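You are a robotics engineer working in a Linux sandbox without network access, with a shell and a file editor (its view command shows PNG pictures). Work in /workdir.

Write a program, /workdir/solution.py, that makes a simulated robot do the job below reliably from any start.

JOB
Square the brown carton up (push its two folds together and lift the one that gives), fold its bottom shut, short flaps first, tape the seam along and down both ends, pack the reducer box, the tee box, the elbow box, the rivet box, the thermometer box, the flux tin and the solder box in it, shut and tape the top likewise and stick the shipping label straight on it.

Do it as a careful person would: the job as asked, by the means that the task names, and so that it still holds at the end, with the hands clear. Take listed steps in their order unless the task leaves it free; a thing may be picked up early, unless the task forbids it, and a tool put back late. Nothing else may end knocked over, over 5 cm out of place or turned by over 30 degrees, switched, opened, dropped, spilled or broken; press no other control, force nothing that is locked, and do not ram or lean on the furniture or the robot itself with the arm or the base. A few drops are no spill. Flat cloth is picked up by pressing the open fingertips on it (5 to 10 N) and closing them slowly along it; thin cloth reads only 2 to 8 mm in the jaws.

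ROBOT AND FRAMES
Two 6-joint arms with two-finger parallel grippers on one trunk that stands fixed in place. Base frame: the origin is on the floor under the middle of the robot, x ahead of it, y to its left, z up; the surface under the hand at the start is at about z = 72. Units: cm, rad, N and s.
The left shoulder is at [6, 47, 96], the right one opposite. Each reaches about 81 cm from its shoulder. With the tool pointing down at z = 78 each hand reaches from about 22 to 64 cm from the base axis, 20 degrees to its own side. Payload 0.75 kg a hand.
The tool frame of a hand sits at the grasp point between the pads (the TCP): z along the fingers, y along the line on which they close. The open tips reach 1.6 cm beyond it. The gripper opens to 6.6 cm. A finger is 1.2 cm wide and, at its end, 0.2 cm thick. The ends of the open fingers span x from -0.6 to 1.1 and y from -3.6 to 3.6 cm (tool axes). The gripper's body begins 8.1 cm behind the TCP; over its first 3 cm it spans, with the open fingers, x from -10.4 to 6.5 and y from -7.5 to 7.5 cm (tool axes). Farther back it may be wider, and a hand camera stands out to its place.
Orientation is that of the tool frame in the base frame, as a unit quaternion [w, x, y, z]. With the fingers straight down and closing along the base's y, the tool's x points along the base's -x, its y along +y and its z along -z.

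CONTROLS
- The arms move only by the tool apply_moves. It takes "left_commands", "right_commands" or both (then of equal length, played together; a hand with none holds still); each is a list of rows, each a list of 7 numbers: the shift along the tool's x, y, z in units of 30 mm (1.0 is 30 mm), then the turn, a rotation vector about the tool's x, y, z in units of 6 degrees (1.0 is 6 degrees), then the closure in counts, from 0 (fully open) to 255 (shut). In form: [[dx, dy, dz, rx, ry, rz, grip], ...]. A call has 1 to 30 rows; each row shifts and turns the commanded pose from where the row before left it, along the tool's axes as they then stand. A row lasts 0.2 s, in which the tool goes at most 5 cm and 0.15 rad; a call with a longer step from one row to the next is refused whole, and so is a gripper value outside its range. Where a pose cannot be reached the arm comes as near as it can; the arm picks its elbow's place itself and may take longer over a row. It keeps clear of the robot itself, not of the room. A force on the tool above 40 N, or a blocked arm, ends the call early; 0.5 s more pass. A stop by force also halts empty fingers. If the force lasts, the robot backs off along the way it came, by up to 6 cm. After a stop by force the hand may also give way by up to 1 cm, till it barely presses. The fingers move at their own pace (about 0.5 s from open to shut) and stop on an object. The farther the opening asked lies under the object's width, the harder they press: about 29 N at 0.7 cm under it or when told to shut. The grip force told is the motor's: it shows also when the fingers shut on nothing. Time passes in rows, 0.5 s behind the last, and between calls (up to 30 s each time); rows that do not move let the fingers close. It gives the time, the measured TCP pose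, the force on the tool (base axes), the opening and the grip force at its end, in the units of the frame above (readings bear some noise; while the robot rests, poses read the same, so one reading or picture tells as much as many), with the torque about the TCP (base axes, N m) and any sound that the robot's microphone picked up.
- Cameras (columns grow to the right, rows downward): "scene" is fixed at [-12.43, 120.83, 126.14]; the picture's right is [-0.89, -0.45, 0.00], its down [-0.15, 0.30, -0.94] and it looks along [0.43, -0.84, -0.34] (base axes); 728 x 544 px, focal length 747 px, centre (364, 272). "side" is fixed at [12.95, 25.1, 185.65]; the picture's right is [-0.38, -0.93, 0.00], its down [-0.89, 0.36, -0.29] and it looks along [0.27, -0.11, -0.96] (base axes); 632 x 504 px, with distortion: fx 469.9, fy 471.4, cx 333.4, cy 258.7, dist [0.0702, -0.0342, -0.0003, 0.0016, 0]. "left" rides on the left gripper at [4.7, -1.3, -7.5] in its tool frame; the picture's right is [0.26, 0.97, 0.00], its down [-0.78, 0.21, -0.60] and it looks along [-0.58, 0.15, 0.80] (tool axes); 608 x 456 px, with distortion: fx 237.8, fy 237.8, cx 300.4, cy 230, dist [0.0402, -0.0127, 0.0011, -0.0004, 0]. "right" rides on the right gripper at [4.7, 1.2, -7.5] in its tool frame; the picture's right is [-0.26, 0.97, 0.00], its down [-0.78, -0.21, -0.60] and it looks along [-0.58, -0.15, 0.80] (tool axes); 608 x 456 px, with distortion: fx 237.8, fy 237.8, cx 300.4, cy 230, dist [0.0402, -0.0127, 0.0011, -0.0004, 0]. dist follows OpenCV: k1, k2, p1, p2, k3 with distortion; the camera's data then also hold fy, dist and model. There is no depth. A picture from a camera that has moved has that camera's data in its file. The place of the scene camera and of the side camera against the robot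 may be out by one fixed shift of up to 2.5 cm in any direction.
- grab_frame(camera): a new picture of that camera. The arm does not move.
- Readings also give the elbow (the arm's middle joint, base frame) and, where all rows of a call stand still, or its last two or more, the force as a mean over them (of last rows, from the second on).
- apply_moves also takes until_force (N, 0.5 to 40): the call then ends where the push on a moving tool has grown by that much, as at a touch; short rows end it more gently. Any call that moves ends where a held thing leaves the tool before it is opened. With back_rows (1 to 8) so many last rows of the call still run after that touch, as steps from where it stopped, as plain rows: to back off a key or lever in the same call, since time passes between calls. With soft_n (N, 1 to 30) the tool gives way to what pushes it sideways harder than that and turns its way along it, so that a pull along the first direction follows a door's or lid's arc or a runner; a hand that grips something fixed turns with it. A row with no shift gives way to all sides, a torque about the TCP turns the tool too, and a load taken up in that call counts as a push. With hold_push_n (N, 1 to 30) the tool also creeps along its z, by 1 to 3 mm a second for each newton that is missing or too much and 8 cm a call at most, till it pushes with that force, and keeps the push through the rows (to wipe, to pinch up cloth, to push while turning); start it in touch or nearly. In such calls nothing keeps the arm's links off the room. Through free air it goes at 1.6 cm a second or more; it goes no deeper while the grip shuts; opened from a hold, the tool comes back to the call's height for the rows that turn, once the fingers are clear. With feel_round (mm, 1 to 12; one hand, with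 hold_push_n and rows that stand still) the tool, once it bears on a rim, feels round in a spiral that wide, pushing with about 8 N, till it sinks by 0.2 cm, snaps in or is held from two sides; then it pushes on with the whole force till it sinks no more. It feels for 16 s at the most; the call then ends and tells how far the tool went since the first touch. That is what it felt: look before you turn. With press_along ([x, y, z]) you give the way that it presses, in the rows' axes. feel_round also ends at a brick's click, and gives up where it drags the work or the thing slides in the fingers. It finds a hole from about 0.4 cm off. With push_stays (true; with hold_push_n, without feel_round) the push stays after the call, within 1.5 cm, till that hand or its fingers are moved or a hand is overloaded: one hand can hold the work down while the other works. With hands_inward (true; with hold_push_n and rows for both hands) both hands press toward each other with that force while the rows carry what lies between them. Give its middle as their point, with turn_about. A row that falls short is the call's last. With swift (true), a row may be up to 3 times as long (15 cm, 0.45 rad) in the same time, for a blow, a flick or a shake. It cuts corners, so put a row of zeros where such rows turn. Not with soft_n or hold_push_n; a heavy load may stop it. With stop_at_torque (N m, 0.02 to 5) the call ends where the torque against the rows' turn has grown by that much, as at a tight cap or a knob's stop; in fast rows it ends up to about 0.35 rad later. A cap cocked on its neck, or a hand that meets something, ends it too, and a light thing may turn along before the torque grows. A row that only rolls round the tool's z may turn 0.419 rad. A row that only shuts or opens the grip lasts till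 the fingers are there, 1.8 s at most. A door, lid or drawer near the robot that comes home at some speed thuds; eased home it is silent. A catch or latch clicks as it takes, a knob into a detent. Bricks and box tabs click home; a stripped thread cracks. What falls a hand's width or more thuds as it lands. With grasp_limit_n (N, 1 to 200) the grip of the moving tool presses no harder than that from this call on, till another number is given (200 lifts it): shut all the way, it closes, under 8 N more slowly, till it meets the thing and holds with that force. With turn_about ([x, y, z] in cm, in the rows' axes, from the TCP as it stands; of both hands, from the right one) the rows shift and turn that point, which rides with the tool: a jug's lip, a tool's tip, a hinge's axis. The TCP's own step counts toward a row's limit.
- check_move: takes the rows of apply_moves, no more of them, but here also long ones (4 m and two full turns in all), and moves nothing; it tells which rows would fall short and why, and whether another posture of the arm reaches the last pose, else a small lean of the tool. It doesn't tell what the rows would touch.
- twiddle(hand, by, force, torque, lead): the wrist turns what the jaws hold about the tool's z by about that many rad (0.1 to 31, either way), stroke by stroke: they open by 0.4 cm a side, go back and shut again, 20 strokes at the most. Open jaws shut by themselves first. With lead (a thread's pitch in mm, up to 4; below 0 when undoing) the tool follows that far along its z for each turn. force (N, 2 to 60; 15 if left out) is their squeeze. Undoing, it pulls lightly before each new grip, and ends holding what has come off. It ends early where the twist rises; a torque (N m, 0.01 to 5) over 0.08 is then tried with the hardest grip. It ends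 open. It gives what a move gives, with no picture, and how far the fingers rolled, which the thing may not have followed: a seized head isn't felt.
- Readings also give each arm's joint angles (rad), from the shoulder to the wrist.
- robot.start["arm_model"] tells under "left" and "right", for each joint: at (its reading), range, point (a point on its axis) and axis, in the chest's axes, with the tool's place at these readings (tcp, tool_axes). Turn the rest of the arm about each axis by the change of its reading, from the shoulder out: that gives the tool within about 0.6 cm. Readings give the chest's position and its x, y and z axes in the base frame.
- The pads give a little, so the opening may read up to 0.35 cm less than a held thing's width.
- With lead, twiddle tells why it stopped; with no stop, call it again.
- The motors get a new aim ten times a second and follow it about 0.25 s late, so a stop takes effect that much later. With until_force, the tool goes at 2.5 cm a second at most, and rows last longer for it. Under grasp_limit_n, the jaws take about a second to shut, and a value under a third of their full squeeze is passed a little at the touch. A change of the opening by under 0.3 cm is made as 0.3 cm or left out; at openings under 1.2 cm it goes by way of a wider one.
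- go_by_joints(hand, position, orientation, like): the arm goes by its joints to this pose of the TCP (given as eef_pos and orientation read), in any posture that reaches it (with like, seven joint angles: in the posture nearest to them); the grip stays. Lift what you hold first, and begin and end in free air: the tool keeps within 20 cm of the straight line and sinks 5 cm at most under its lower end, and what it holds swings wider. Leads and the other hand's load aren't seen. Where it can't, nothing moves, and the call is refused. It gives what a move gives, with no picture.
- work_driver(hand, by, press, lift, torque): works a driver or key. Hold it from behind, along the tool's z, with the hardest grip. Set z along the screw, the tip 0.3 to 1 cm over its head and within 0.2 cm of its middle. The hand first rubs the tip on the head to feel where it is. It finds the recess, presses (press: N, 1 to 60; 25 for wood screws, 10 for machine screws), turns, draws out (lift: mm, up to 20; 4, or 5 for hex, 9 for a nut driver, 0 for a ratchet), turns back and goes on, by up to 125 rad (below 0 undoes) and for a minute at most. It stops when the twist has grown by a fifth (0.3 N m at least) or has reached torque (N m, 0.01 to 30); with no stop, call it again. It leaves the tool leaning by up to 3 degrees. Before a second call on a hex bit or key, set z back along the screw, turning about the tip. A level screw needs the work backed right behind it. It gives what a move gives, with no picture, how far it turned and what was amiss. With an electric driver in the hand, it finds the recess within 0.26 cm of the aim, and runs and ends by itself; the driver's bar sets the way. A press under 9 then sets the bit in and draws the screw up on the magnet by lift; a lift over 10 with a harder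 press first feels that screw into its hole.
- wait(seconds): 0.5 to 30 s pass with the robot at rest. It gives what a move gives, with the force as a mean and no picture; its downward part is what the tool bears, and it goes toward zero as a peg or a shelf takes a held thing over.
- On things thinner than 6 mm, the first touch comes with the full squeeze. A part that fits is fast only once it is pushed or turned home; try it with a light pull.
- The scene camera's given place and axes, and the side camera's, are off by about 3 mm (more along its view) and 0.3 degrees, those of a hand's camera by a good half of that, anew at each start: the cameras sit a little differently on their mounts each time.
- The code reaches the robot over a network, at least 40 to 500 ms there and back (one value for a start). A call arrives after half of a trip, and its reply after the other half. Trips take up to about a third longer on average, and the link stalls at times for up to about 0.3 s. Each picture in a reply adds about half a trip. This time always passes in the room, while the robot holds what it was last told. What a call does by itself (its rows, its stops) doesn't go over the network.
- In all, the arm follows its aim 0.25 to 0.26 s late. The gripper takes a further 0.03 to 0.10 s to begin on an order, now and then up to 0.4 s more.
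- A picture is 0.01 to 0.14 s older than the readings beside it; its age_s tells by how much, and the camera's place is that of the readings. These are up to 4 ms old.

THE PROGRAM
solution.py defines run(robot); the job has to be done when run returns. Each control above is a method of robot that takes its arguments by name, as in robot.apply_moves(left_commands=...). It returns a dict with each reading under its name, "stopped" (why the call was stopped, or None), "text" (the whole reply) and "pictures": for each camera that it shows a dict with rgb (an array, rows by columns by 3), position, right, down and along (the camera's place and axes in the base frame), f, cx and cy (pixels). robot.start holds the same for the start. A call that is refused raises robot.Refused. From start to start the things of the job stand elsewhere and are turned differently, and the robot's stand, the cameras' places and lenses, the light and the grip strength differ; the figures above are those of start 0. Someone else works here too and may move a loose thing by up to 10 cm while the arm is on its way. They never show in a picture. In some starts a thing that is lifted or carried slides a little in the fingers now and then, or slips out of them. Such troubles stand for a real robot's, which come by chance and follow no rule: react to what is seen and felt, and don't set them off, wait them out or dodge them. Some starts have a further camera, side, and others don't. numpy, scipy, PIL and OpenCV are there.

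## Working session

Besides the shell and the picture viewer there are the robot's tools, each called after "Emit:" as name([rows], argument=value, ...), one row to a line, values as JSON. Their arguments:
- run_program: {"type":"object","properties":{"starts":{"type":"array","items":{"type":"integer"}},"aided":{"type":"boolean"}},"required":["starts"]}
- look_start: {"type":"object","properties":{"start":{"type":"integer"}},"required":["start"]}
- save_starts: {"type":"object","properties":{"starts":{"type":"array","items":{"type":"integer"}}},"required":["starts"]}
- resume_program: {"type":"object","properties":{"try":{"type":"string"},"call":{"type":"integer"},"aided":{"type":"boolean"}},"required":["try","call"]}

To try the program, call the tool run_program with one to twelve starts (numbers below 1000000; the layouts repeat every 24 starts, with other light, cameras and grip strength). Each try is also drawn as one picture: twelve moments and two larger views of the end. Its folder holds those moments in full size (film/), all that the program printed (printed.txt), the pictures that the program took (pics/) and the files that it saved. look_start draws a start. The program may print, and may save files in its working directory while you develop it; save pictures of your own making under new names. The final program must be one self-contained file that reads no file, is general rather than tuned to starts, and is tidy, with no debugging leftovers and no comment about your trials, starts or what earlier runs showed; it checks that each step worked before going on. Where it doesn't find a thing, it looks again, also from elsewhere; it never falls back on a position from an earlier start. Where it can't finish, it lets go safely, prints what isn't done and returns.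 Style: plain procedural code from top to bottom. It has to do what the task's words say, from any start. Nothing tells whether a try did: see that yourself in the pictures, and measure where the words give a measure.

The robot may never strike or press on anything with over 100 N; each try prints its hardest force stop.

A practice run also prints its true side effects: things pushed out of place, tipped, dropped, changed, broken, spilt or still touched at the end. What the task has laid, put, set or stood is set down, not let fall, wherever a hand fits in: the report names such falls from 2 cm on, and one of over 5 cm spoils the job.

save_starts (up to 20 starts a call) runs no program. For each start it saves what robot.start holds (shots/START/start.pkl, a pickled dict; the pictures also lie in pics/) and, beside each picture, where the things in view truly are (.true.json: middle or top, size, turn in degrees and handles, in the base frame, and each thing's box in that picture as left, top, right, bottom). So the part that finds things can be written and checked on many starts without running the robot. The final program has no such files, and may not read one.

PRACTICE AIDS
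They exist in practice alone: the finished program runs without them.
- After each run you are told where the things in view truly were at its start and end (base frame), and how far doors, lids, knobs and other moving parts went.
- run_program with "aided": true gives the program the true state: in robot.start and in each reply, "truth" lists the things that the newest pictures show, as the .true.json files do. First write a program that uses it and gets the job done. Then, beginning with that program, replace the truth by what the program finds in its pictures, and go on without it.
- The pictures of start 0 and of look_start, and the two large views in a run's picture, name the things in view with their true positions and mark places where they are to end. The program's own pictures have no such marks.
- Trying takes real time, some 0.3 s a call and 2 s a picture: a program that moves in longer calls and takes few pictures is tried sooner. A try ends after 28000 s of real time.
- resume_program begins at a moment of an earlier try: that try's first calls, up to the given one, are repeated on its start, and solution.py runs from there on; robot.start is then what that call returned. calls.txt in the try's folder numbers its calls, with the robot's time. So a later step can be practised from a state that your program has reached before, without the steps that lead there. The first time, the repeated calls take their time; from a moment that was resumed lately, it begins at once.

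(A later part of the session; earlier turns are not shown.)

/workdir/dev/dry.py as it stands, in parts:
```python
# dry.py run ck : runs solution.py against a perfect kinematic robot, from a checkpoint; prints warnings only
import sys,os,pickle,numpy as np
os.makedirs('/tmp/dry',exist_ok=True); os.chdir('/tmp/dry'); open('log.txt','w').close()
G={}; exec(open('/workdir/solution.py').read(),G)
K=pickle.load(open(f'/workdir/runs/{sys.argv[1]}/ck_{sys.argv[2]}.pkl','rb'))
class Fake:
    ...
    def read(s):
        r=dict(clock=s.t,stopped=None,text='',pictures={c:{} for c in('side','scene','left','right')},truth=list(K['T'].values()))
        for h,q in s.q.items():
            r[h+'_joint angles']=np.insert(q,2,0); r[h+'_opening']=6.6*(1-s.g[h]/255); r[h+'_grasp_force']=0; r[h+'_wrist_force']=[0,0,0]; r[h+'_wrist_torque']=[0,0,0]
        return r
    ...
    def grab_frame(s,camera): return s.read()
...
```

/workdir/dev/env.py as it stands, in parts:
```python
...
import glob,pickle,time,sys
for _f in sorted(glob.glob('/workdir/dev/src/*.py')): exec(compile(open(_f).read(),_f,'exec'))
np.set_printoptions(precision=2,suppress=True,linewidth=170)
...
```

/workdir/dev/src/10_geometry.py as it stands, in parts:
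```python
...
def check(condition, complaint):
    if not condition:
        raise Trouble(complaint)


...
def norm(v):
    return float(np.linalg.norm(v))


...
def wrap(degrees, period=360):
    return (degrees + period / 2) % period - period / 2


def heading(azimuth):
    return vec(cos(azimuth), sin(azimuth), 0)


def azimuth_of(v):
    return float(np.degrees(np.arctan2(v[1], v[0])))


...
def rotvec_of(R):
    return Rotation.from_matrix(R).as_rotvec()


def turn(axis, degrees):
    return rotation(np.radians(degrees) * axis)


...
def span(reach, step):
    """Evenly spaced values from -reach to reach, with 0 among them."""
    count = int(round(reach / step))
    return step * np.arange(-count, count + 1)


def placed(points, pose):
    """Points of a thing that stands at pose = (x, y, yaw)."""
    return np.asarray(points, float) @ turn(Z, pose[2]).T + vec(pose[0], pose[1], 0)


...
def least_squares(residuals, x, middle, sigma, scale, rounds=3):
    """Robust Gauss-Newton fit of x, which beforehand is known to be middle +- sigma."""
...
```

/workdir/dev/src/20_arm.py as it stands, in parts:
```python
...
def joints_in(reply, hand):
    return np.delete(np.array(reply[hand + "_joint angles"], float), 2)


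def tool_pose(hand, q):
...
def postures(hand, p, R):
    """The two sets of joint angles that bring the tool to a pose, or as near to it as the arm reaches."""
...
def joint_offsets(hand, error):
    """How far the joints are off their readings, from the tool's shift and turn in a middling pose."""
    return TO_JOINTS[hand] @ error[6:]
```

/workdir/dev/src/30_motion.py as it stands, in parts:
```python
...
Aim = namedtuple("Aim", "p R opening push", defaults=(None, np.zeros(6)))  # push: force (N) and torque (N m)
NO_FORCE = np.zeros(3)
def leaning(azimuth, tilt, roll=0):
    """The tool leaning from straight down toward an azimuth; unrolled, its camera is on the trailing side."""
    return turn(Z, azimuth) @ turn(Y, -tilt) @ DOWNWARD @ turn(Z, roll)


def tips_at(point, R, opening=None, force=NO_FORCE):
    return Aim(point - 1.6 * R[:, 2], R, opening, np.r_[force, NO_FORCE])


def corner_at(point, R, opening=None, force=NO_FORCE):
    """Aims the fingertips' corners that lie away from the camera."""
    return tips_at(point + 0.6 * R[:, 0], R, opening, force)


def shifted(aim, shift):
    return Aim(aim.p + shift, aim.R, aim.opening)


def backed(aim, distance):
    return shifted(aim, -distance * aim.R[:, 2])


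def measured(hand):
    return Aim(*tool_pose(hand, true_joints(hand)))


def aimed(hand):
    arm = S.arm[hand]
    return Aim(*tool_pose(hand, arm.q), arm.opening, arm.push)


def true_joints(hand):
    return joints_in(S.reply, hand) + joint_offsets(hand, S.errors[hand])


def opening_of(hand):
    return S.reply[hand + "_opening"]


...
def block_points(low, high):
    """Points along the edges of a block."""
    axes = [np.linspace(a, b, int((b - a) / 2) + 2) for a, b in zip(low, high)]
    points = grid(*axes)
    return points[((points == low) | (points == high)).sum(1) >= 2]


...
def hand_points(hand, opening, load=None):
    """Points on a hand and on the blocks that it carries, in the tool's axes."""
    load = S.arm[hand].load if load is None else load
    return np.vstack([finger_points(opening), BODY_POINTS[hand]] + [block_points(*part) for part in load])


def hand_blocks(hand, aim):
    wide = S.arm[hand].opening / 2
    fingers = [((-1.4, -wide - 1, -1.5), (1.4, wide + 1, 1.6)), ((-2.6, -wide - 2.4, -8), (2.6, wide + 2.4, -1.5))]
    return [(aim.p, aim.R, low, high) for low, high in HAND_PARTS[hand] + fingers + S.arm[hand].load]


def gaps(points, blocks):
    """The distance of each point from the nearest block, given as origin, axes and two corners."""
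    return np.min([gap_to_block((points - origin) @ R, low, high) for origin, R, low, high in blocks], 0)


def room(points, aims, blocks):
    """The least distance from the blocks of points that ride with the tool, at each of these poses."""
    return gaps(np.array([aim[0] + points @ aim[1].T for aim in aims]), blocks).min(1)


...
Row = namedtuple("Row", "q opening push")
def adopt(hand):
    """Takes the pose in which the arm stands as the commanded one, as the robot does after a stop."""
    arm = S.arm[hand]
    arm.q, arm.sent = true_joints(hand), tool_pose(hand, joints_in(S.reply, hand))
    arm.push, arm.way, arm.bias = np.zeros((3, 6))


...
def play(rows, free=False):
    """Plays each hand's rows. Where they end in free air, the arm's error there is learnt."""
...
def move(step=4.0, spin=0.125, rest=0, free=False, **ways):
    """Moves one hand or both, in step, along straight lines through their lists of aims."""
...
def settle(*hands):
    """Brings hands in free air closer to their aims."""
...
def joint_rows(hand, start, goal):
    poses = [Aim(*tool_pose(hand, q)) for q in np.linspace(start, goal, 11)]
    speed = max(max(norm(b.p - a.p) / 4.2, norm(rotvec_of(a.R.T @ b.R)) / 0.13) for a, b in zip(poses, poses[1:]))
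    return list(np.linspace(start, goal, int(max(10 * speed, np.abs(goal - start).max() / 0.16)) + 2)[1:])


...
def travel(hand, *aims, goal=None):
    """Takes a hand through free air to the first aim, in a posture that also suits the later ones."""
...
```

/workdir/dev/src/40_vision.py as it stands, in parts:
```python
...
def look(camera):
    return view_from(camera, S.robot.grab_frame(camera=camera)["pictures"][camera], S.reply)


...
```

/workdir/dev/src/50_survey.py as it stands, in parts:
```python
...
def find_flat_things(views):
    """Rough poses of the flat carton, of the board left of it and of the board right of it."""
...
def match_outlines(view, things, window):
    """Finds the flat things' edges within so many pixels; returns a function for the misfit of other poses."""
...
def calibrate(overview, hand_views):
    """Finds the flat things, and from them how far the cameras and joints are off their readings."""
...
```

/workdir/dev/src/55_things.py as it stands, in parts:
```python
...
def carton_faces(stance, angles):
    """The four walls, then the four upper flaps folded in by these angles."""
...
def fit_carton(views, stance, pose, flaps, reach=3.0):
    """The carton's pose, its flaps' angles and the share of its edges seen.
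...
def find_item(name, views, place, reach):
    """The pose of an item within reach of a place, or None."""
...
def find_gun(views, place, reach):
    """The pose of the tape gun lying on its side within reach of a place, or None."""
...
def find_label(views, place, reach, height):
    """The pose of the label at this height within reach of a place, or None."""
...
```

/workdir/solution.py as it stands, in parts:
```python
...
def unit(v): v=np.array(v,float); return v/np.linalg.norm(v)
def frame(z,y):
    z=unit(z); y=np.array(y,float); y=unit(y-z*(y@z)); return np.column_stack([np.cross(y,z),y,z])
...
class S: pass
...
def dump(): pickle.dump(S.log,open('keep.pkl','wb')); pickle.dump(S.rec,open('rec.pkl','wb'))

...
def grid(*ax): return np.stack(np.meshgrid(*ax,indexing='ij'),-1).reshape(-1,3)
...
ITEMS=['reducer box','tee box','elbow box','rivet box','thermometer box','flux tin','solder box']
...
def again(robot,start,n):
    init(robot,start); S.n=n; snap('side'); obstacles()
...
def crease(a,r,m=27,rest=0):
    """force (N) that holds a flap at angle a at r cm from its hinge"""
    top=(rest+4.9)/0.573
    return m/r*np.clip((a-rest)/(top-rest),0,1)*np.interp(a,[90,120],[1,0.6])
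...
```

```bash
cd /workdir/dev; python3 - <<'E'
import re
p='src/30_motion.py'; s=open(p).read()
s=s.replace('''        S.heard += [sound for sound in ("rip", "snap") for _ in re.findall(rf"\\b{sound}\\b", S.reply["text"])]
''','''        S.heard += re.findall(r"\\w+", S.reply["text"].partition("heard:")[2].partition("\\n")[0])
''')
open(p,'w').write(s)
E
cat > src/60_table.py <<'E'

# ---------------------------------------------------------------- what stands where

DISC = ((5.35, 2.2), (4.2, 4.2), (2.2, 5.35))
GUN_PARTS = [(ROLL - vec(a, b, 2.9), ROLL + vec(a, b, 2.7)) for a, b in DISC] + [
    (HANDLE - vec(6.15, 1.1, 1.7), HANDLE + vec(6.15, 1.1, 1.7)), (vec(10, -6.3, -2.9), vec(15.4, -2.5, 2.7))]
LOOKOUTS = [((38, -14, 106), (42, -14), 0), ((28, -32, 102), (44, -18), 20), ((48, -22, 99), (43, -8), 60),
            ((33, -16, 97), (45, -30), -55), ((50, -38, 104), (43, -20), -90), ((42, -44, 100), (46, -40), 10)]


def parts_of(name):
    """The blocks, in its own axes, that stand for a thing on the table."""
    if name == "tape gun":
        return [(low + GUN_LIES * Z, high + GUN_LIES * Z) for low, high in GUN_PARTS]
    if name == "label feeder":
        return [((-1.8, -6, TABLE), (8.6, 6, LABEL_LIES)), ((-5.7, -3.8, LABEL_LIES - 0.2), (0, 3.8, LABEL_LIES))]
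    length, width, height = ITEMS[name][1:] if name in ITEMS else FLAT_THINGS[name] + (0,)
    return [((-length / 2, -width / 2, TABLE), (length / 2, width / 2, BOARD + height))]


def blocks_of(names):
    return [(vec(*S.things[name][:2], 0), turn(Z, S.things[name][2]), low, high)
            for name in names if name in S.things for low, high in parts_of(name)]


def carton_blocks(pose, flaps):
    blocks = []
    for o, u, v in carton_faces(S.stance, flaps):
        axes = turn(Z, pose[2]) @ np.column_stack([unit(u), unit(v), unit(np.cross(u, v))])
        blocks.append((placed(o, pose), axes, (0, 0, -0.2), (norm(u), norm(v), 0.2)))
    return blocks


def surroundings(without=()):
    """Blocks for the table, the robot, what stands at the back of the table, and the loose things."""
    back = max([59.0] + [pose[0] + 5 for name, pose in S.things.items() if name in ITEMS])
    fixed = [((0, -90, 0), (99, 90, TABLE)), ((-40, -65, 0), (17, 65, 83)), ((back, -25, 0), (99, 10, 77)),
             ((back + 4, -8, 0), (99, 75, 85)), ((back + 9, -8, 0), (99, 75, 98))]
    return [(0 * Z, np.eye(3), *block) for block in fixed] + blocks_of(set(S.things) - set(without))


def obstacles():
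    return surroundings() + (carton_blocks(S.carton, S.flaps) if S.stance else [])


def lookout(hand, place, target, swing):
    """A pose from which a hand's camera sees a place on the table; all three are given for the right hand."""
    mirror = vec(1, MIRROR[hand], 1)
    p = mirror * place
    return Aim(p, frame(mirror * vec(*target, TABLE) - p - 7.5 * Z, heading(90 + swing * MIRROR[hand])) @ turn(Y, 12))


def park(hand):
    """Takes a hand up and aside, out of the way and out of the overview."""
    travel(hand, Aim(vec(30, -42 * MIRROR[hand], 103), leaning(20 * MIRROR[hand], 10)))


def overview():
    return [look(S.overview)]


def survey():
    """Looks at the table from several places, which calibrates arms and cameras, and finds the things."""
    hand_views = []
    for place, target, swing in LOOKOUTS:
        goals = {hand: postures(hand, *lookout(hand, place, target, swing)[:2])[0] for hand in HANDS}
        play({hand: [Row(q, OPEN, np.zeros(6)) for q in joint_rows(hand, S.arm[hand].q, goals[hand])] for hand in HANDS})
        hand_views += [look(hand) for hand in HANDS]
    views = overview()
    S.things = calibrate(views, hand_views)
    for hand in HANDS:
        S.arm[hand].q = true_joints(hand)
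    board = S.things["tape board"]
    gun = find_gun(views, placed((-8.8, -0.2, 0), board + vec(0, 0, 0)) * vec(1, 1, 0) + 0 * Z, 30)
    label = find_label(views, vec(*board[:2], board[2] + 90), 20, LABEL_LIES)
    check(gun is not None and label is not None, "the tape gun or the label is not to be seen")
    S.things.update({"tape gun": gun, "label feeder": label})
    for name in ITEMS:
        pose = find_item(name, views + hand_views[-2:-1], S.things["order board"], 19)
        if pose is not None:
            S.things[name] = pose
    compare_things()  #D


def see_flat_things():
    """Finds the flat carton and the boards anew."""
    views = overview()
    things = np.array(list(find_flat_things(views).values()))
    for window in (8, 5, 4):
        misfit = match_outlines(views[0], things, window)
        things = least_squares(lambda x: misfit(None, x.reshape(3, 3)), things.ravel(), things.ravel(),
                               np.tile([3, 3, 5], 3), window / 4).reshape(3, 3)
    S.things["carton"] = things[0]
    compare_things()  #D


def see_carton(*flaps):
    """Finds the carton anew; each flap is given by its angle or by the range in which it may be."""
    flaps = flaps or S.flaps
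    pose, angles, share = fit_carton(overview(), S.stance, S.carton, flaps)
    compare_carton(pose, angles, share)  #D
    check(share > 0.25, "the carton is not where it should be")
    S.carton, S.flaps = pose, angles


def footprint_gap(pose, length, width):
    """The distance from the boards of a rectangle on the table."""
    outline = block_points((-length / 2, -width / 2, TABLE + 0.5), (length / 2, width / 2, TABLE + 0.6))
    return gaps(placed(outline, pose), blocks_of(["order board", "tape board"])).min()


def free_spot(x, y, azimuth):
    """The place nearest to x, y at which the carton stands well clear of the boards."""
    def cost(pose):
        return norm((pose - (x, y, azimuth)) * vec(1.5, 1, 0)) + 4 * max(0, 2.5 - footprint_gap(pose, 25, 18))
    return min(grid(x + span(2, 1), y + span(10, 0.5), [azimuth]), key=cost)
E
cat > src/70_carton.py <<'E'

# ---------------------------------------------------------------- squaring the carton up

def at_left_fold(pose, line, inward, height, tilt=22, force=NO_FORCE):
    """The left hand's aim at the flat carton's left fold, on a line along it; the force is in the carton's axes."""
    return corner_at(placed((inward - 20.5, line, TABLE + height), pose), leaning(pose[2], tilt), 0, turn(Z, pose[2]) @ force)


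def at_right_fold(pose, line, inward, height, tilt=8, force=NO_FORCE):
    return corner_at(placed((20.65 - inward, line - 0.5, TABLE + height), pose), leaning(pose[2] + 180, tilt), 2.5,
                     turn(Z, pose[2]) @ force)


def squaring_costs(poses, line):
    """How badly the flat carton lies at each pose for the hands to come down beside its folds."""
    blocks = blocks_of(set(S.things) - {"carton"})
    frames = [(vec(x, y, 0), turn(Z, yaw)) for x, y, yaw in poses]
    outline = block_points((-20.5, -13.6, TABLE + 0.5), (20.5, 13.6, TABLE + 0.6))[::2]
    costs = 3 * np.maximum(0.8 - room(outline, frames, blocks), 0) ** 2
    for hand, aim in zip(HANDS, (at_left_fold(0 * Z, line, -0.9, 0.45), at_right_fold(0 * Z, line, -0.9, 0.2))):
        points = aim.p + hand_points(hand, aim.opening) @ aim.R.T
        costs += np.maximum(1.2 - room(points[points[:, 2] < TABLE + 9], frames, blocks), 0) ** 2
    return costs + 0.02 * np.abs(poses[:, 0] - 42) ** 1.5 + 0.02 * np.abs(poses[:, 2] + 90) + 0.05 * abs(line)


def plan_squaring():
    """The best pose for the flat carton, whether it has to be moved there, and the line to push along."""
    pose = S.things["carton"]
    poses = np.vstack([pose, grid(np.arange(39, 48), pose[1] + span(8, 0.5), -90 + span(8, 4))])
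    lines = (0.0, -1.0, -2.0)
    costs = np.array([squaring_costs(poses, line) for line in lines])
    best = poses[costs.min(0).argmin()]
    note("   squaring", pose, costs[:, 0], "best", best, costs.min().round(2))  #D
    return best, costs[:, 0].min() > costs.min() + 0.5 or pose[0] < 38.3, lines[costs[:, 0].argmin()]


def drag_flat_carton(goal):
    """Slides the flat carton to a pose under the fingertips of both hands."""
    start = S.things["carton"]

    def press(hand, share, height, force=0):
        points = [placed((15 * MIRROR[hand], 0, TABLE + 1 + 0.3 * MIRROR[hand] + height), start + s * (goal - start))
                  for s in (share, 0, 1)]
        way = (points[2] - points[1]) / (norm(points[2] - points[1]) + 1) * (0 < share)
        return tips_at(points[0], leaning(40 * MIRROR[hand], 10), 0, force * (0.45 * way - Z))

    for hand in HANDS:
        travel(hand, press(hand, 0, 8), press(hand, 0, 0), press(hand, 1, 0))
    move(free=True, **{hand: press(hand, 0, 2.5) for hand in HANDS})
    move(step=1, **{hand: [press(hand, 0, 0)] + [press(hand, share, 0, 7) for share in (0, 0.02, 0.5, 1)]
                    + [press(hand, 1, 0.5), press(hand, 1, 6)] for hand in HANDS})


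def place_flat_carton():
    """Brings the flat carton to where there is room, and the hands over its folds. Returns the line to push along."""
    for drags in range(4):
        goal, must_move, line = plan_squaring()
        if must_move and drags < 3:
            drag_flat_carton(goal)
        pose = goal if must_move else S.things["carton"]
        travel("left", at_left_fold(pose, line, -1, 8), at_left_fold(pose, line, 7, 1.5, 44))
        travel("right", at_right_fold(pose, line, -1, 10), at_right_fold(pose, line, 10, 17, 45))
        see_flat_things()
        _, must_move, line = plan_squaring()
        if not must_move or drags == 2:
            return line


def square_up():
    """Pushes the two folds together and lifts the right one, till the carton lies as a square tube."""
    line = place_flat_carton()
    pose = S.things["carton"]
    move(free=True, left=at_left_fold(pose, line, -0.9, 5), right=at_right_fold(pose, line, -0.9, 8))
    move(free=True, left=at_left_fold(pose, line, -0.9, 2.4), right=at_right_fold(pose, line, -0.9, 2.2))
    settle(*HANDS)
    left, right = at_left_fold(pose, line, -0.9, 0.45, force=-4 * Z), at_right_fold(pose, line, -0.9, 0.17, force=-4 * Z)
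    move(step=0.6, rest=1, left=left, right=right)
    high_left, high_right = measured("left").p[2] - left.p[2], measured("right").p[2] - right.p[2]
    note("   table felt", round(high_left, 2), round(high_right, 2))  #D
    move(step=0.5, left=at_left_fold(pose, line, 0, 0.45 + high_left, force=-2 * Z),
         right=at_right_fold(pose, line, 0, 0.6 + high_right))
    for stretch in (((2, 10), (2, 20)), ((6, 22), (12, 20)), ((20, 12),), ((35, 6), (50, 4)), ((65, 3), (80, 3), (90, 3))):
        ways = {"left": [], "right": []}
        for angle, force in stretch:
            shortening = 17 * (1 - cos(angle))
            slide = min(7, 0.9 * shortening)
            ways["left"].append(at_left_fold(pose, line, slide, high_left + np.interp(angle, (35, 80), (0.45, 1.5)),
                                             np.interp(angle, (35, 80), (22, 44)), force * X))
            ways["right"].append(at_right_fold(pose, line, shortening - slide, high_right + 17 * sin(angle),
                                               np.interp(angle, (20, 90), (8, 45)), -force * X))
        move(step=0.6, **ways)
        overshoot = (measured("left").p - aimed("left").p - measured("right").p + aimed("right").p) @ heading(pose[2])
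        note("   overshoot", round(overshoot, 1))  #D
        check(overshoot < 3, "a finger has slipped off the carton's fold")
    S.stance, S.flaps, S.carton = LYING, [0, 0, 0, 0], vec(*placed((-2, 0, 0), pose)[:2], pose[2] + 180)
    del S.things["carton"]
    hold = measured("right")
    move(step=1, right=Aim(hold.p + 0.3 * (heading(S.carton[2]) - Z), hold.R, push=np.r_[2 * heading(S.carton[2]) - 8 * Z, NO_FORCE]))
    move(step=1.5, left=[shifted(aimed("left"), heading(S.carton[2]) + 0.5 * Z), shifted(aimed("left"), 3 * heading(S.carton[2]) + 10 * Z)])
    see_carton()


def on_carton(aim, pose=None):
    """An aim, given in the axes of the carton from the middle of its upper face, in the base frame."""
    pose = S.carton if pose is None else pose
    top = S.stance.height + (HALF_WIDTH + CARD if S.stance.tilt else HALF_HEIGHT)
    axes = turn(Z, pose[2])
    return Aim(placed(aim.p + top * Z, pose), axes @ aim.R, aim.opening, (aim.push.reshape(2, 3) @ axes.T).ravel())


def crease_force(angle, radius, torque, rest=0):
    """The force that holds a flap at an angle, at a radius from its crease."""
    yielding = (rest + 4.9) / 0.573
    return torque / radius * np.clip((angle - rest) / (yielding - rest), 0, 1) * np.interp(angle, (90, 120), (1, 0.6))


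def lock_square():
    """Folds one short flap into the tube, which keeps it from springing flat again."""
    def pin(hand, height, force=0):
        x, R = (7, leaning(180, 45)) if hand == "left" else (0, leaning(-30, 20))
        return on_carton(tips_at(vec(x, 0, height + 0.3 * (hand == "left")), R, 4, force * (0.25 * X - Z)))

    def fold(angle, away=0):
        inward = -X * cos(angle) - Y * sin(angle)
        point = vec(12.35, 4.7, -7.7) + 6 * (Y * cos(angle) - X * sin(angle)) - away * inward
        return on_carton(tips_at(point, leaning(-170 + 0.4 * angle, 75), 0, inward * crease_force(angle, 6, 27) * (away == 0)))

    travel("left", pin("left", 3), pin("left", 0))
    move(step=0.8, left=[pin("left", 0), pin("left", 0, 10)])
    move(step=2, right=[shifted(measured("right"), 3 * Z - heading(S.carton[2])), pin("right", 3.5)])
    move(step=0.8, right=[pin("right", 0), pin("right", 0, 12)])
    move(step=1.5, left=[pin("left", 0), pin("left", 4)])
    travel("left", fold(-10, 2), fold(0), fold(105))
    move(step=1, left=[fold(angle) for angle in (0, 15, 30, 45, 60, 75, 90, 105)])
    reach = norm(measured("left").p - aimed("left").p)
    note("   lock lag", round(reach, 1)); peek("side")  #D
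    move(step=1.5, left=[fold(angle, 0.3) for angle in (85, 65, 45, 25)] + [fold(0, 1), fold(-10, 4)])
    move(step=1.5, right=[pin("right", 0), pin("right", 5)])
    S.flaps = [55, 0, 0, 0]


# ---------------------------------------------------------------- turning the carton

def tip_over(stance, goal, grips):
    """Squeezes the end walls at these points and tips the carton a quarter turn away from the robot."""
    corners = np.array([o + a * u + b * v for o, u, v in carton_faces(S.stance, S.flaps) for a in (0, 1) for b in (0, 1)])
    corners -= S.stance.height * Z

    def hold(hand, middle, axes, out=0, force=0):
        inward = MIRROR[hand] * X
        pointing = unit(-Y - Z)
        R = frame(sin(50) * inward + cos(50) * pointing, np.cross(-inward, pointing))
        point = vec(0, *grips[hand]) - (HALF_LENGTH + CARD + out) * inward
        return corner_at(middle + axes @ point, axes @ R, 3, force * axes @ inward)

    def path_from(start):
        half = (start + goal) / 2
        path = [(vec(*start[:2], S.stance.height + 1.2), turn(Z, start[2]))]
        for angle in range(0, 91, 15):
            height = TABLE + 1.2 - (corners @ turn(X, angle).T)[:, 2].min()
            path.append((vec(*(half + (goal - half) * angle / 90)[:2], height), turn(Z, goal[2]) @ turn(X, angle)))
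        return path + [(vec(*goal[:2], stance.height - 0.1), path[-1][1])]

    def standing(up=0):
        return vec(*S.carton[:2], S.stance.height + up), turn(Z, S.carton[2])

    for hand in HANDS:
        travel(hand, hold(hand, *standing(7), 3.5), hold(hand, *standing()), *[hold(hand, *step) for step in path_from(S.carton)])
    see_carton()
    path = path_from(S.carton)
    move(free=True, **{hand: hold(hand, *standing(), 2) for hand in HANDS})
    move(step=0.7, **{hand: [hold(hand, *standing(), 0.5), hold(hand, *standing(), 0, 10)] for hand in HANDS})
    note("   squeeze", (measured("left").p - measured("right").p - aimed("left").p + aimed("right").p) @ heading(S.carton[2]))  #D
    move(step=2, spin=0.1, **{hand: [hold(hand, *step, 0, 10) for step in path] for hand in HANDS})
    note("   squeeze", (measured("left").p - measured("right").p - aimed("left").p + aimed("right").p) @ heading(goal[2]))  #D
    middle, axes = path[-1]
    move(step=1, **{hand: hold(hand, middle, axes, 2.5) for hand in HANDS})
    move(**{hand: hold(hand, middle + 9 * Z, axes, 4) for hand in HANDS})
    S.stance, S.carton = stance, goal


def stand_up():
    tip_over(BOTTOM_UP, free_spot(39, 1, 90), {"left": (2, -1), "right": (2, 1)})
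    see_carton((40, 68), 0, 0, 0)


# ---------------------------------------------------------------- folding the flaps

def on_flap(out, angle, radius, away):
    """A point off the outer face of the flap on the side `out`, and that face's normal."""
    normal = out * cos(angle) + Z * sin(angle)
    hinge = out * vec(HALF_LENGTH, HALF_WIDTH, 0)
    return hinge + radius * (Z * cos(angle) - out * sin(angle)) + (CARD + away) * normal, normal


def at_short_flap(hand, angle, away=0, rest=0):
    """Shut fingertips on the short flap at that hand's end."""
    radius = np.interp(angle, (-10, 0, 40, 60, 120), (7, 6.5, 7, 6.6, 5.2))
    point, normal = on_flap(-MIRROR[hand] * X, angle, radius, away + 0.15)
    tilt = np.interp(angle, (0, 60, 130), (32, 22, 10))
    R = leaning(180, tilt, -90) if hand == "left" else leaning(0, tilt)
    return on_carton(tips_at(point - CARD * Z, R, 0, -normal * crease_force(angle, radius, 27, rest) * (away == 0)))


def astride_edge(point, outward, height, away=0, force=0):
    """The open left hand with one fingertip outside a wall, and the other on the flap that folds from it."""
    R = leaning(azimuth_of(outward) + 180, 15, -90)
    middle = point + (away - OPEN / 2 * cos(15)) * outward + (height - OPEN / 2 * sin(15)) * Z
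    return on_carton(tips_at(middle, R, OPEN, -force * Z))


def astride_left_end(height, away=0, force=0):
    return astride_edge(vec(HALF_LENGTH + CARD, 1.5, 0), X, height, away, force)


def astride_far_side(height, away=0, force=0):
    return astride_edge(vec(1, -HALF_WIDTH - CARD, 0), -Y, height, away, force)


def pinching_far_flap(angle, radius, opening, inward=0, force=0, x=-7):
    """The right hand's fingers on both faces of the far flap."""
    fold = turn(-X, angle)
    return on_carton(tips_at(vec(x, -HALF_WIDTH, 0) + fold @ vec(0, inward - CARD / 2, radius), fold @ leaning(0, 15), opening, -force * Z))


def pressing_far_flap(angle, away=0):
    point, normal = on_flap(-Y, angle, 7, away + 0.35)
    return on_carton(tips_at(point + 6.5 * X, leaning(180, 25, -90), 0, -normal * crease_force(angle, 7, 38) * (away == 0)))


def pinching_near_flap(height, opening, outward=0, force=0, pose=None):
    return on_carton(tips_at(vec(-7, HALF_WIDTH + CARD / 2 + outward, height), leaning(0, 20), opening, -force * Z), pose)


def pressing_near_flap(angle, away=0, force=0):
    point, normal = on_flap(Y, angle, 6.7, away)
    R = leaning(-90, np.interp(angle, (0, 90), (35, 25)))
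    return on_carton(corner_at(point, R, 0, -normal * (force + crease_force(angle, 6.7, 38)) * (away == 0)))


def fold_short_flaps():
    """Folds both short flaps; the left hand stays on its flap and holds the carton."""
    fresh = S.flaps[0] < 30
    travel("right", backed(at_short_flap("right", -10, 1), 4), at_short_flap("right", 112),
           pinching_far_flap(0, 10, 4), pinching_far_flap(50, 0, 4))
    later = astride_left_end(8, 0.8), astride_left_end(0), pressing_far_flap(45), pressing_far_flap(90)
    if fresh:
        travel("left", backed(at_short_flap("left", -10, 1), 4), at_short_flap("left", 112), *later)
    else:
        travel("left", *later)
    see_carton()
    angles = [0, 20, 40, 60, 80, 100, 118]
    move(step=2, free=True, right=at_short_flap("right", -10, 1), left=at_short_flap("left", -10, 1) if fresh else astride_left_end(5, 0.8))
    if fresh:
        move(step=1, left=[at_short_flap("left", a) for a in angles], right=[at_short_flap("right", a) for a in angles[:4]])
        move(step=2, left=[at_short_flap("left", 85, rest=62), at_short_flap("left", 58, 0.5), at_short_flap("left", 58, 3),
                           astride_left_end(8, 0.8), astride_left_end(5, 0.8)])
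    move(step=1, left=[astride_left_end(2, 0.6, 2), astride_left_end(-0.3, 0.4, 5), astride_left_end(-0.3, 0, 5)])
    move(step=1, right=[at_short_flap("right", a) for a in angles[4 * fresh:]])
    S.flaps[:2] = 90, 90
    peek("side")  #D
    move(step=2.5, right=[at_short_flap("right", 85, rest=62), at_short_flap("right", 58, 0.5), at_short_flap("right", 58, 4),
                          on_carton(tips_at(vec(-7, -3, 10.5), leaning(0, 15), 5)), pinching_far_flap(0, 10.5, 5)])
    see_carton(90, (30, 78), *S.flaps[2:])


def fold_far_flap():
    """Folds the far long flap over the short ones; the left hand stays on it."""
    splay = 8 * sin(S.flaps[2])
    move(step=2.5, free=True, right=[pinching_far_flap(0, 10.5, 5, 0.4 + 0.7 * splay), pinching_far_flap(0, 7, 5, 0.4 + 0.7 * splay),
                                     pinching_far_flap(0, 4, 4, 0.4)])
    settle("right")
    move(step=1, right=pinching_far_flap(0, -0.2, 2.6, 0.4, 4))
    move(rest=3, right=pinching_far_flap(0, -0.2, 0, force=4))
    move(step=0.5, spin=0.08, right=[pinching_far_flap(angle, -0.2, 0, force=3) for angle in (20, 40, 51)])
    S.flaps[:3] = 90, 90, 48
    peek("side")  #D
    move(step=2, free=True, left=[astride_left_end(2, 0.8), astride_left_end(9, 0.8), pressing_far_flap(46, 3), pressing_far_flap(46, 0.8)])
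    move(step=0.6, left=pressing_far_flap(53))
    move(rest=2, right=pinching_far_flap(50, 0.3, 1.4))
    out = [pinching_far_flap(50, radius, 1.4, x=x) for radius, x in ((3, -8), (4.2, -11), (4.5, -17))]
    move(step=1.5, right=out + [shifted(out[-1], 8 * Z - 2 * heading(S.carton[2]))])
    move(step=0.8, left=[pressing_far_flap(angle) for angle in (65, 78, 93)])
    S.flaps[2] = 88


def turn_for_taping():
    """Takes the carton by its near flap and turns it so that the tape gun can run along the seam."""
    goal = free_spot(39, 2, 150)
    splay = -8 * sin(S.flaps[3])
    travel("right", pinching_near_flap(11, 5, 0.7 * splay), pinching_near_flap(3, 5), pinching_near_flap(3, 5, pose=goal))
    see_carton()
    move(free=True, right=[pinching_near_flap(10, 5, 0.7 * splay), pinching_near_flap(3, 5, 0.5 * splay)])
    move(rest=3, right=pinching_near_flap(3, 0))
    move(step=1.5, left=[pressing_far_flap(70, 0.2), pressing_far_flap(50, 0.2), pressing_far_flap(40, 3)])
    move(left=shifted(aimed("left"), vec(0, 14, 6)))
    move(step=1.5, spin=0.09, right=[pinching_near_flap(3.2, 0, pose=pose) for pose in np.linspace(S.carton, goal, 6)[1:]]
         + [pinching_near_flap(3, 0, force=3, pose=goal)])
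    S.carton, S.flaps[:3] = goal, (85, 85, 46)
    travel("left", astride_far_side(9, 0.8), astride_far_side(0))
    see_carton(85, 85, (30, 62), S.flaps[3] / 2)


def fold_near_flap():
    """Folds the near long flap while the left hand holds the far one and the carton."""
    move(step=1.2, left=[astride_far_side(8, 0.8), astride_far_side(5, 0.8, 2), astride_far_side(0.2, 0.5, 8), astride_far_side(0.1, 0, 8)])
    S.flaps[2] = 88
    start = S.flaps[3] * 2 - 8
    move(rest=2, right=Aim(*aimed("right")[:2], 4))
    move(right=shifted(aimed("right"), 8 * Z))
    travel("right", backed(pressing_near_flap(start, 1), 4), pressing_near_flap(90))
    move(free=True, right=pressing_near_flap(start, 1))
    move(step=1, right=[pressing_near_flap(angle) for angle in (start + 10, 20, 40, 60, 75)] + [pressing_near_flap(92, force=3)])
    peek("side")  #D
    move(step=2, right=[pressing_near_flap(60, 0.3), pressing_near_flap(40, 2), backed(pressing_near_flap(30, 4), 12)],
         left=[astride_far_side(3, 0.8), astride_far_side(8, 0.8), shifted(astride_far_side(8, 0.8), vec(-5, 12, 3))])
    see_carton(85, 85, (30, 62), (30, 62))
E
cat > src/95_run.py <<'E'

# ---------------------------------------------------------------- the job

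STEPS = [("look over the table", survey), ("square the carton up", square_up), ("lock it square", lock_square),
         ("stand it on its top", stand_up), ("fold the short bottom flaps", fold_short_flaps),
         ("fold the far bottom flap", fold_far_flap), ("turn the carton", turn_for_taping),
         ("fold the near bottom flap", fold_near_flap)]


def begin(robot):
    S.robot, S.reply, S.heard = robot, robot.start, []
    S.overview = "side" if "side" in robot.start["pictures"] else "scene"
    S.errors = {"left": np.zeros(12), "right": np.zeros(12), S.overview: np.zeros(6)}
    S.things, S.stance = {}, None
    S.arm = {hand: SimpleNamespace(opening=OPEN, load=[]) for hand in HANDS}
    for hand in HANDS:
        adopt(hand)


def run(robot):
    robot = Spy(robot)  #D
    begin(robot)
    for number, (words, step) in enumerate(STEPS):
        if not checkpoint(number, words): continue  #D
        try:
            step()
        except (Trouble, robot.Refused) as trouble:
            note("TROUBLE", words, trouble); peek("side", "scene")  #D
            print(f"Could not {words}: {trouble}")
            return
    checkpoint(len(STEPS), "end")  #D
E
cat > devtools.py <<'E'

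# ---- development only
import pickle,glob,os,time,sys
np.set_printoptions(precision=1,suppress=True,linewidth=200,legacy='1.25')
DEV=SimpleNamespace(n=0,move=0,clock=0,T={},fresh=[],first=0,pic=0,t0=time.process_time(),dry=False)
def note(*a):
    with open('log.txt','a') as f: print(' '.join(' '.join(map(str,a)).replace('[ ','[').replace('. ',' ').replace('.]',']').split()).replace('[ ','['),file=f)
class Spy:
    def __init__(s,r): s.r=r; s.start=r.start; s.Refused=r.Refused; s.take(r.start)
    def take(s,g):
        if g.get('truth'):
            DEV.fresh=[t['name'].replace('brown carton ','') for t in g['truth']]; DEV.T.update(zip(DEV.fresh,g['truth']))
    def __getattr__(s,k):
        def f(**a):
            DEV.n+=1; g=getattr(s.r,k)(**a); s.take(g)
            if 'clock' in g: DEV.move,DEV.clock=DEV.n,g['clock']
            if k=='grab_frame' and not DEV.dry:
                c=a['camera']; DEV.pic+=1; os.makedirs('v',exist_ok=True); P=dict(g['pictures'][c]); cv2.imwrite(f'v/{DEV.n:03d}_{c}.png',P.pop('rgb')[...,::-1])
                pickle.dump(dict(pic=P,T={k:DEV.T[k] for k in DEV.fresh},S=state_of(),who=callers()),open(f'v/{DEV.n:03d}_{c}.pkl','wb'))
            return g
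        return f
def state_of():
    d={k:v for k,v in vars(S).items() if k!='robot'}; d['reply']={k:v for k,v in S.reply.items() if k not in('pictures','truth','arm_model')}
    d['stance']=S.stance and tuple(S.stance); return d
def callers():
    f=sys._getframe(); out=[]
    while f: out.append((f.f_code.co_name,f.f_lineno)); f=f.f_back
    skip=('callers','f','report','play','audit','move','travel','settle','set_fingers','flip_wrist','look','overview','peek','trace','run','<module>','<listcomp>')
    names=[n for n,l in out]; out=[o for o in out[:names.index('run') if 'run' in names else None] if o[0] not in skip]
    return f'{out[0][0]}:{out[0][1]}' if out else ''
def report(rows):
    s=f"[{DEV.n} {S.reply['clock']:.0f}] {callers()}"
    for h in rows:
        m,a=measured(h),aimed(h); s+=f" {h[0]} p{m.p} d{m.p-a.p} a{np.degrees(norm(rotvec_of(m.R@a.R.T))):.0f} F{np.round(S.reply[h+'_wrist_force'])} o{opening_of(h):.2f}"
    if S.reply['stopped']: s+=' STOP '+S.reply['stopped'][11:110]
    for l in S.reply['text'].split('\n'):
        if 'out of reach' in l: s+=' SHORT '+l[:5]+l[57:170]
        if 'heard' in l: s+=' '+l
    note(s)
def audit(rows):
    if not S.things: return
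    n=max(map(len,rows.values())); P={h:[Aim(*tool_pose(h,rows[h][min(i,len(rows[h])-1)].q)) if h in rows else aimed(h) for i in range(n)] for h in HANDS}
    for h,v in rows.items():
        pts=hand_points(h,v[-1].opening); o=HANDS[h=='left']; Q=np.array([r.q for r in v])-joint_offsets(h,S.errors[h]); m=np.minimum(Q-LOWEST,HIGHEST-Q)
        if m.min()<0.02: note(f'   LIMIT {callers()} {h} joint {m.min(0).argmin()+1} {m.min():.2f}')
        if np.abs(Q[:,4]).min()<0.1 and len(Q)>1: note(f'   SINGULAR {callers()} {h} {np.abs(Q[:,4]).min():.2f}')
        if Q[:,2].min()<0.3: note(f'   STRETCH {callers()} {h} {Q[:,2].min():.2f}')
        G={k:room(pts,P[h],blocks_of([k])).min() for k in S.things if k!='carton'}; G['fixed']=room(pts,P[h],surroundings(S.things)[1:]).min()
        G['hand']=min(room(pts,[a],hand_blocks(o,b))[0] for a,b in zip(P[h],P[o]))
        for k,g in G.items():
            if g<0.3: note(f'   CLEAR {callers()} {h} {k} {g:.1f}')
def true_carton():
    T,F=DEV.T,DEV.fresh
    if 'brown carton' not in T: return None
    c=T['brown carton']; C=vec(*c['centre']); ex=heading(c['yaw']); O=None
    if 'back wall' in F and 'brown carton' in F: O=(C+vec(*T['back wall']['centre']))/2
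    elif 'left wall' in F and 'right wall' in F: O=(vec(*T['left wall']['centre'])+vec(*T['right wall']['centre']))/2
    elif 'left wall' in F: O=vec(*T['left wall']['centre'])+12.175*ex
    elif 'right wall' in F: O=vec(*T['right wall']['centre'])-12.175*ex
    return O,c['yaw']%180
def truth_line():
    return ' '.join(f"{k.replace(' flap','').replace('bottom','b').replace('top','t')}={DEV.T[k]['now']:.0f}" for k in sorted(DEV.fresh) if 'now' in DEV.T[k] and abs(DEV.T[k]['now'])>1.5 and k not in('back wall','right wall'))
def peek(*cams):
    for c in cams: S.robot.grab_frame(camera=c)
    if DEV.fresh: note(f'   [{DEV.n}] truth',true_carton(),truth_line())
def compare_carton(pose,angles,share):
    t=true_carton() if DEV.fresh else None
    note(f'   [{DEV.n}] SEEN {callers()}',pose,np.round(angles),f'{share:.2f} moved',pose-S.carton,*(('err',vec(*(pose-t[0])[:2],wrap(pose[2]-t[1],180)),'z',round(t[0][2],2),truth_line()) if t and t[0] is not None else ()))
def compare_things():
    s=f'   [{DEV.n}] THINGS'
    for k,p in S.things.items():
        t=DEV.T.get({'carton':'brown carton','tape gun':'red tape gun','label feeder':'shipping label'}.get(k,k))
        if t and (k=='carton' or DEV.n<30):
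            c=vec(*t['centre'])+8.5*heading(t['yaw'])*(k=='carton'); s+=f" {k.split()[0]}{vec(*(p-c)[:2],wrap(p[2]-t['yaw']-90*(k=='label feeder'),180))}"
    note(s,'missing',[k for k in ITEMS if k not in S.things])
def checkpoint(number,words):
    if number==0 and S.robot.start['clock']>0:
        r=S.robot.start
        for f in sorted(glob.glob('/workdir/runs/*/ck/*.pkl'),key=os.path.getmtime)[::-1]:
            if f.endswith(f"_{r['clock']:.1f}.pkl"):
                K=pickle.load(open(f,'rb'))
                if np.abs(np.subtract(K['S']['reply']['left_eef_pos'],r['left_eef_pos'])).max()<0.5:
                    vars(S).update(K['S']); S.stance=S.stance and Stance(*S.stance); DEV.first,DEV.n,DEV.T=K['number'],K['move'],K['T']; DEV.move,DEV.clock=DEV.n,r['clock']
                    DEV.first=[w for w,_ in STEPS].index(K['words']) if K['words']!='end' else K['number']; note('RESUMED',f); break
        else: raise SystemExit('no checkpoint')
    if number<DEV.first: return False
    note(f'CHECKPOINT {number} {words} call {DEV.move} cpu {time.process_time()-DEV.t0:.0f}')
    if not DEV.dry:
        os.makedirs('ck',exist_ok=True); pickle.dump(dict(S=state_of(),number=number,words=words,move=DEV.move,T=DEV.T),open(f'ck/{number:02d}_{DEV.move}_{DEV.clock:.1f}.pkl','wb'))
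    return number<STOP_AT
E
cat > build.py <<'E'
# build.py [stop_at | final]
import glob,sys,re
src=''.join(open(f).read()+'\n' for f in sorted(glob.glob('/workdir/dev/src/*.py')))
src=re.sub(r'\n{4,}','\n\n\n',src).rstrip()+'\n'
arg=sys.argv[1] if len(sys.argv)>1 else '99'
if arg=='final': out=''.join(l for l in src.splitlines(True) if not l.rstrip().endswith('#D'))
else: out=src+open('/workdir/dev/devtools.py').read()+f'STOP_AT={arg}\n'
open('/workdir/solution.py','w').write(out); compile(out,'solution.py','exec'); print(len(out.splitlines()),'lines')
E
python3 build.py
```

```text
1536 lines
```

```bash
cd /workdir/dev; python3 - <<'E'
p='src/60_table.py'; s=open(p).read()
s=s.replace('find_gun(views, placed((-8.8, -0.2, 0), board + vec(0, 0, 0)) * vec(1, 1, 0) + 0 * Z, 30)','find_gun(views, board, 22)')
open(p,'w').write(s)
E
cat > dry2.py <<'E'
# dry2.py layouts... : runs solution.py (dev build) on a perfect kinematic robot; prints warnings
import sys,os,pickle,numpy as np,time,collections
D=f'/tmp/dry{os.getpid()}'; os.makedirs(D,exist_ok=True); os.chdir(D)
L=pickle.load(open('/workdir/dev/layouts.pkl','rb')); GUNS=pickle.load(open('/workdir/dev/guns.pkl','rb'))
def one(n):
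    open('log.txt','w').close(); G={}; exec(compile(open('/workdir/solution.py').read(),'solution.py','exec'),G); g=type('g',(),{})(); vars(g).update(G); S=g.S; g.DEV.dry=True
    r0=pickle.load(open(f'/workdir/shots/{n}/start.pkl','rb')); T=L[n]
    class Fake:
        class Refused(Exception): pass
        def __init__(s): s.q={h:g.joints_in(r0,h) for h in g.HANDS}; s.g={h:0 for h in g.HANDS}; s.t=0; s.start=s.read()
        def read(s):
            r=dict(clock=s.t,stopped=None,text='heard: rip snap\n'*(s.t>0)*0,pictures={c:{} for c in('side','scene','left','right')})
            for h in s.q:
                r[h+'_joint angles']=np.insert(S.arm[h].q if s.t else s.q[h],2,0); r[h+'_opening']=max(6.6*(1-s.g[h]/255),getattr(S,'dry_width',0.3)); r[h+'_grasp_force']=0; r[h+'_wrist_force']=[0,0,0]
            return r
        def apply_moves(s,**k):
            for h in s.q:
                if k.get(h+'_commands'): s.g[h]=k[h+'_commands'][-1][6]; m=len(k[h+'_commands'])
            s.t+=0.2*m+0.7; return s.read()
        def go_by_joints(s,hand,position,orientation,like):
            S.arm[hand].q=np.delete(like,2); s.t+=4; g.note('   HOP',g.callers(),hand); return s.read()
        def grab_frame(s,camera): s.t+=2; return {}
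    def survey():
        P=lambda k,d=0:g.vec(*T[k]['centre'][:2],T[k]['yaw']+d)
        S.things={k:P(k) for k in g.ITEMS}; c=P('brown carton'); S.things['carton']=g.vec(*g.placed((8.5,0,0),c)[:2],c[2])
        a,b=S.things['reducer box'],S.things['solder box']; yaw=g.azimuth_of(a-b)-90; S.things['order board']=g.vec(*g.placed((5.2,0,0),g.vec(*((a+b)/2)[:2],yaw))[:2],yaw)
        gun=g.vec(*GUNS[n][0][:2],GUNS[n][1]); S.things['tape gun']=gun; S.things['label feeder']=g.vec(*g.placed((7.2,-15.8,0),gun)[:2],gun[2]); S.things['tape board']=g.vec(*g.placed((0.23,-8.8,0),gun)[:2],gun[2]-90)
        for h in g.HANDS: g.travel(h,g.lookout(h,*g.LOOKOUTS[-1]))
    G['STEPS'][0]=(G['STEPS'][0][0],survey)
    drag=G['drag_flat_carton']
    def d(goal): drag(goal); S.things['carton']=goal.copy()
    def see_carton(*f,**k): S.robot.grab_frame(camera='side'); S.flaps=[float(np.mean(a)) for a in f or S.flaps]
    G.update(drag_flat_carton=d,see_flat_things=lambda:None,see_carton=see_carton,report=lambda r:None,peek=lambda *c:None)
    if os.path.exists('/workdir/dev/drystubs.py'): exec(open('/workdir/dev/drystubs.py').read(),dict(G=G,g=g,S=S,T=T,np=np))
    f=Fake(); t0=time.time(); G['run'](f); out=[]
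    for l in open('log.txt'):
        if any(k in l for k in os.environ.get('K','CLEAR LIMIT MARGIN ROUTE SINGULAR STRETCH TROUBLE HOP').split()): out.append(l.strip()[:150])
    print(f'== {n} time {f.t:.0f} cpu {time.time()-t0:.0f}',*out,sep='\n  ',flush=True)
for n in map(int,sys.argv[1:]): one(n)
E
python3 build.py; export OMP_NUM_THREADS=1; K="CLEAR LIMIT MARGIN ROUTE SINGULAR STRETCH TROUBLE HOP squaring" python3 dry2.py 8 2
```

```text
1536 lines
== 8 time 187 cpu 5
  squaring [45.4 -5.8 -90 ] [10.8 7.5 6.8] best [42 -5.8 -98 ] 0.19
  squaring [42 -5.8 -98 ] [0.2 0.4 0.7] best [42 -5.8 -98 ] 0.19
  HOP go_by_joints:21 left
  HOP go_by_joints:21 left
  STRETCH fold_short_flaps:1358 right 0.28
Could not fold the short bottom flaps: the right hand finds no clear way
== 2 time 102 cpu 4
  squaring [49.2 7.7 -95 ] [5.6 5.6 5.7] best [39 9.2 -98 ] 1.48
  squaring [39 9.2 -98 ] [1.5 1.8 1.7] best [39 9.2 -98 ] 1.48
  CLEAR square_up:1173 left elbow box 0.3
  CLEAR square_up:1195 left elbow box -0.0
  STRETCH lock_square:1226 right 0.23
  STRETCH lock_square:1227 right 0.23
  HOP go_by_joints:21 left
  STRETCH lock_square:1234 right 0.23
  HOP go_by_joints:21 left
  MARGIN right -2.01 [1 0.3 2.2 0.3 -0.5 2 ] [0.4 0.3 1.5 -2.1 -1.4 2 ] [1.1 0.7 2.2 0.3 -0.4 5.1]
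  HOP go_by_joints:21 right
  LIMIT tip_over:1270 right joint 6 -2.01
  LIMIT tip_over:1273 right joint 6 -1.97
  LIMIT tip_over:1274 right joint 6 -2.11
  ROUTE right -inf 2.9
  TROUBLE fold the short bottom flaps the right hand finds no clear way
```

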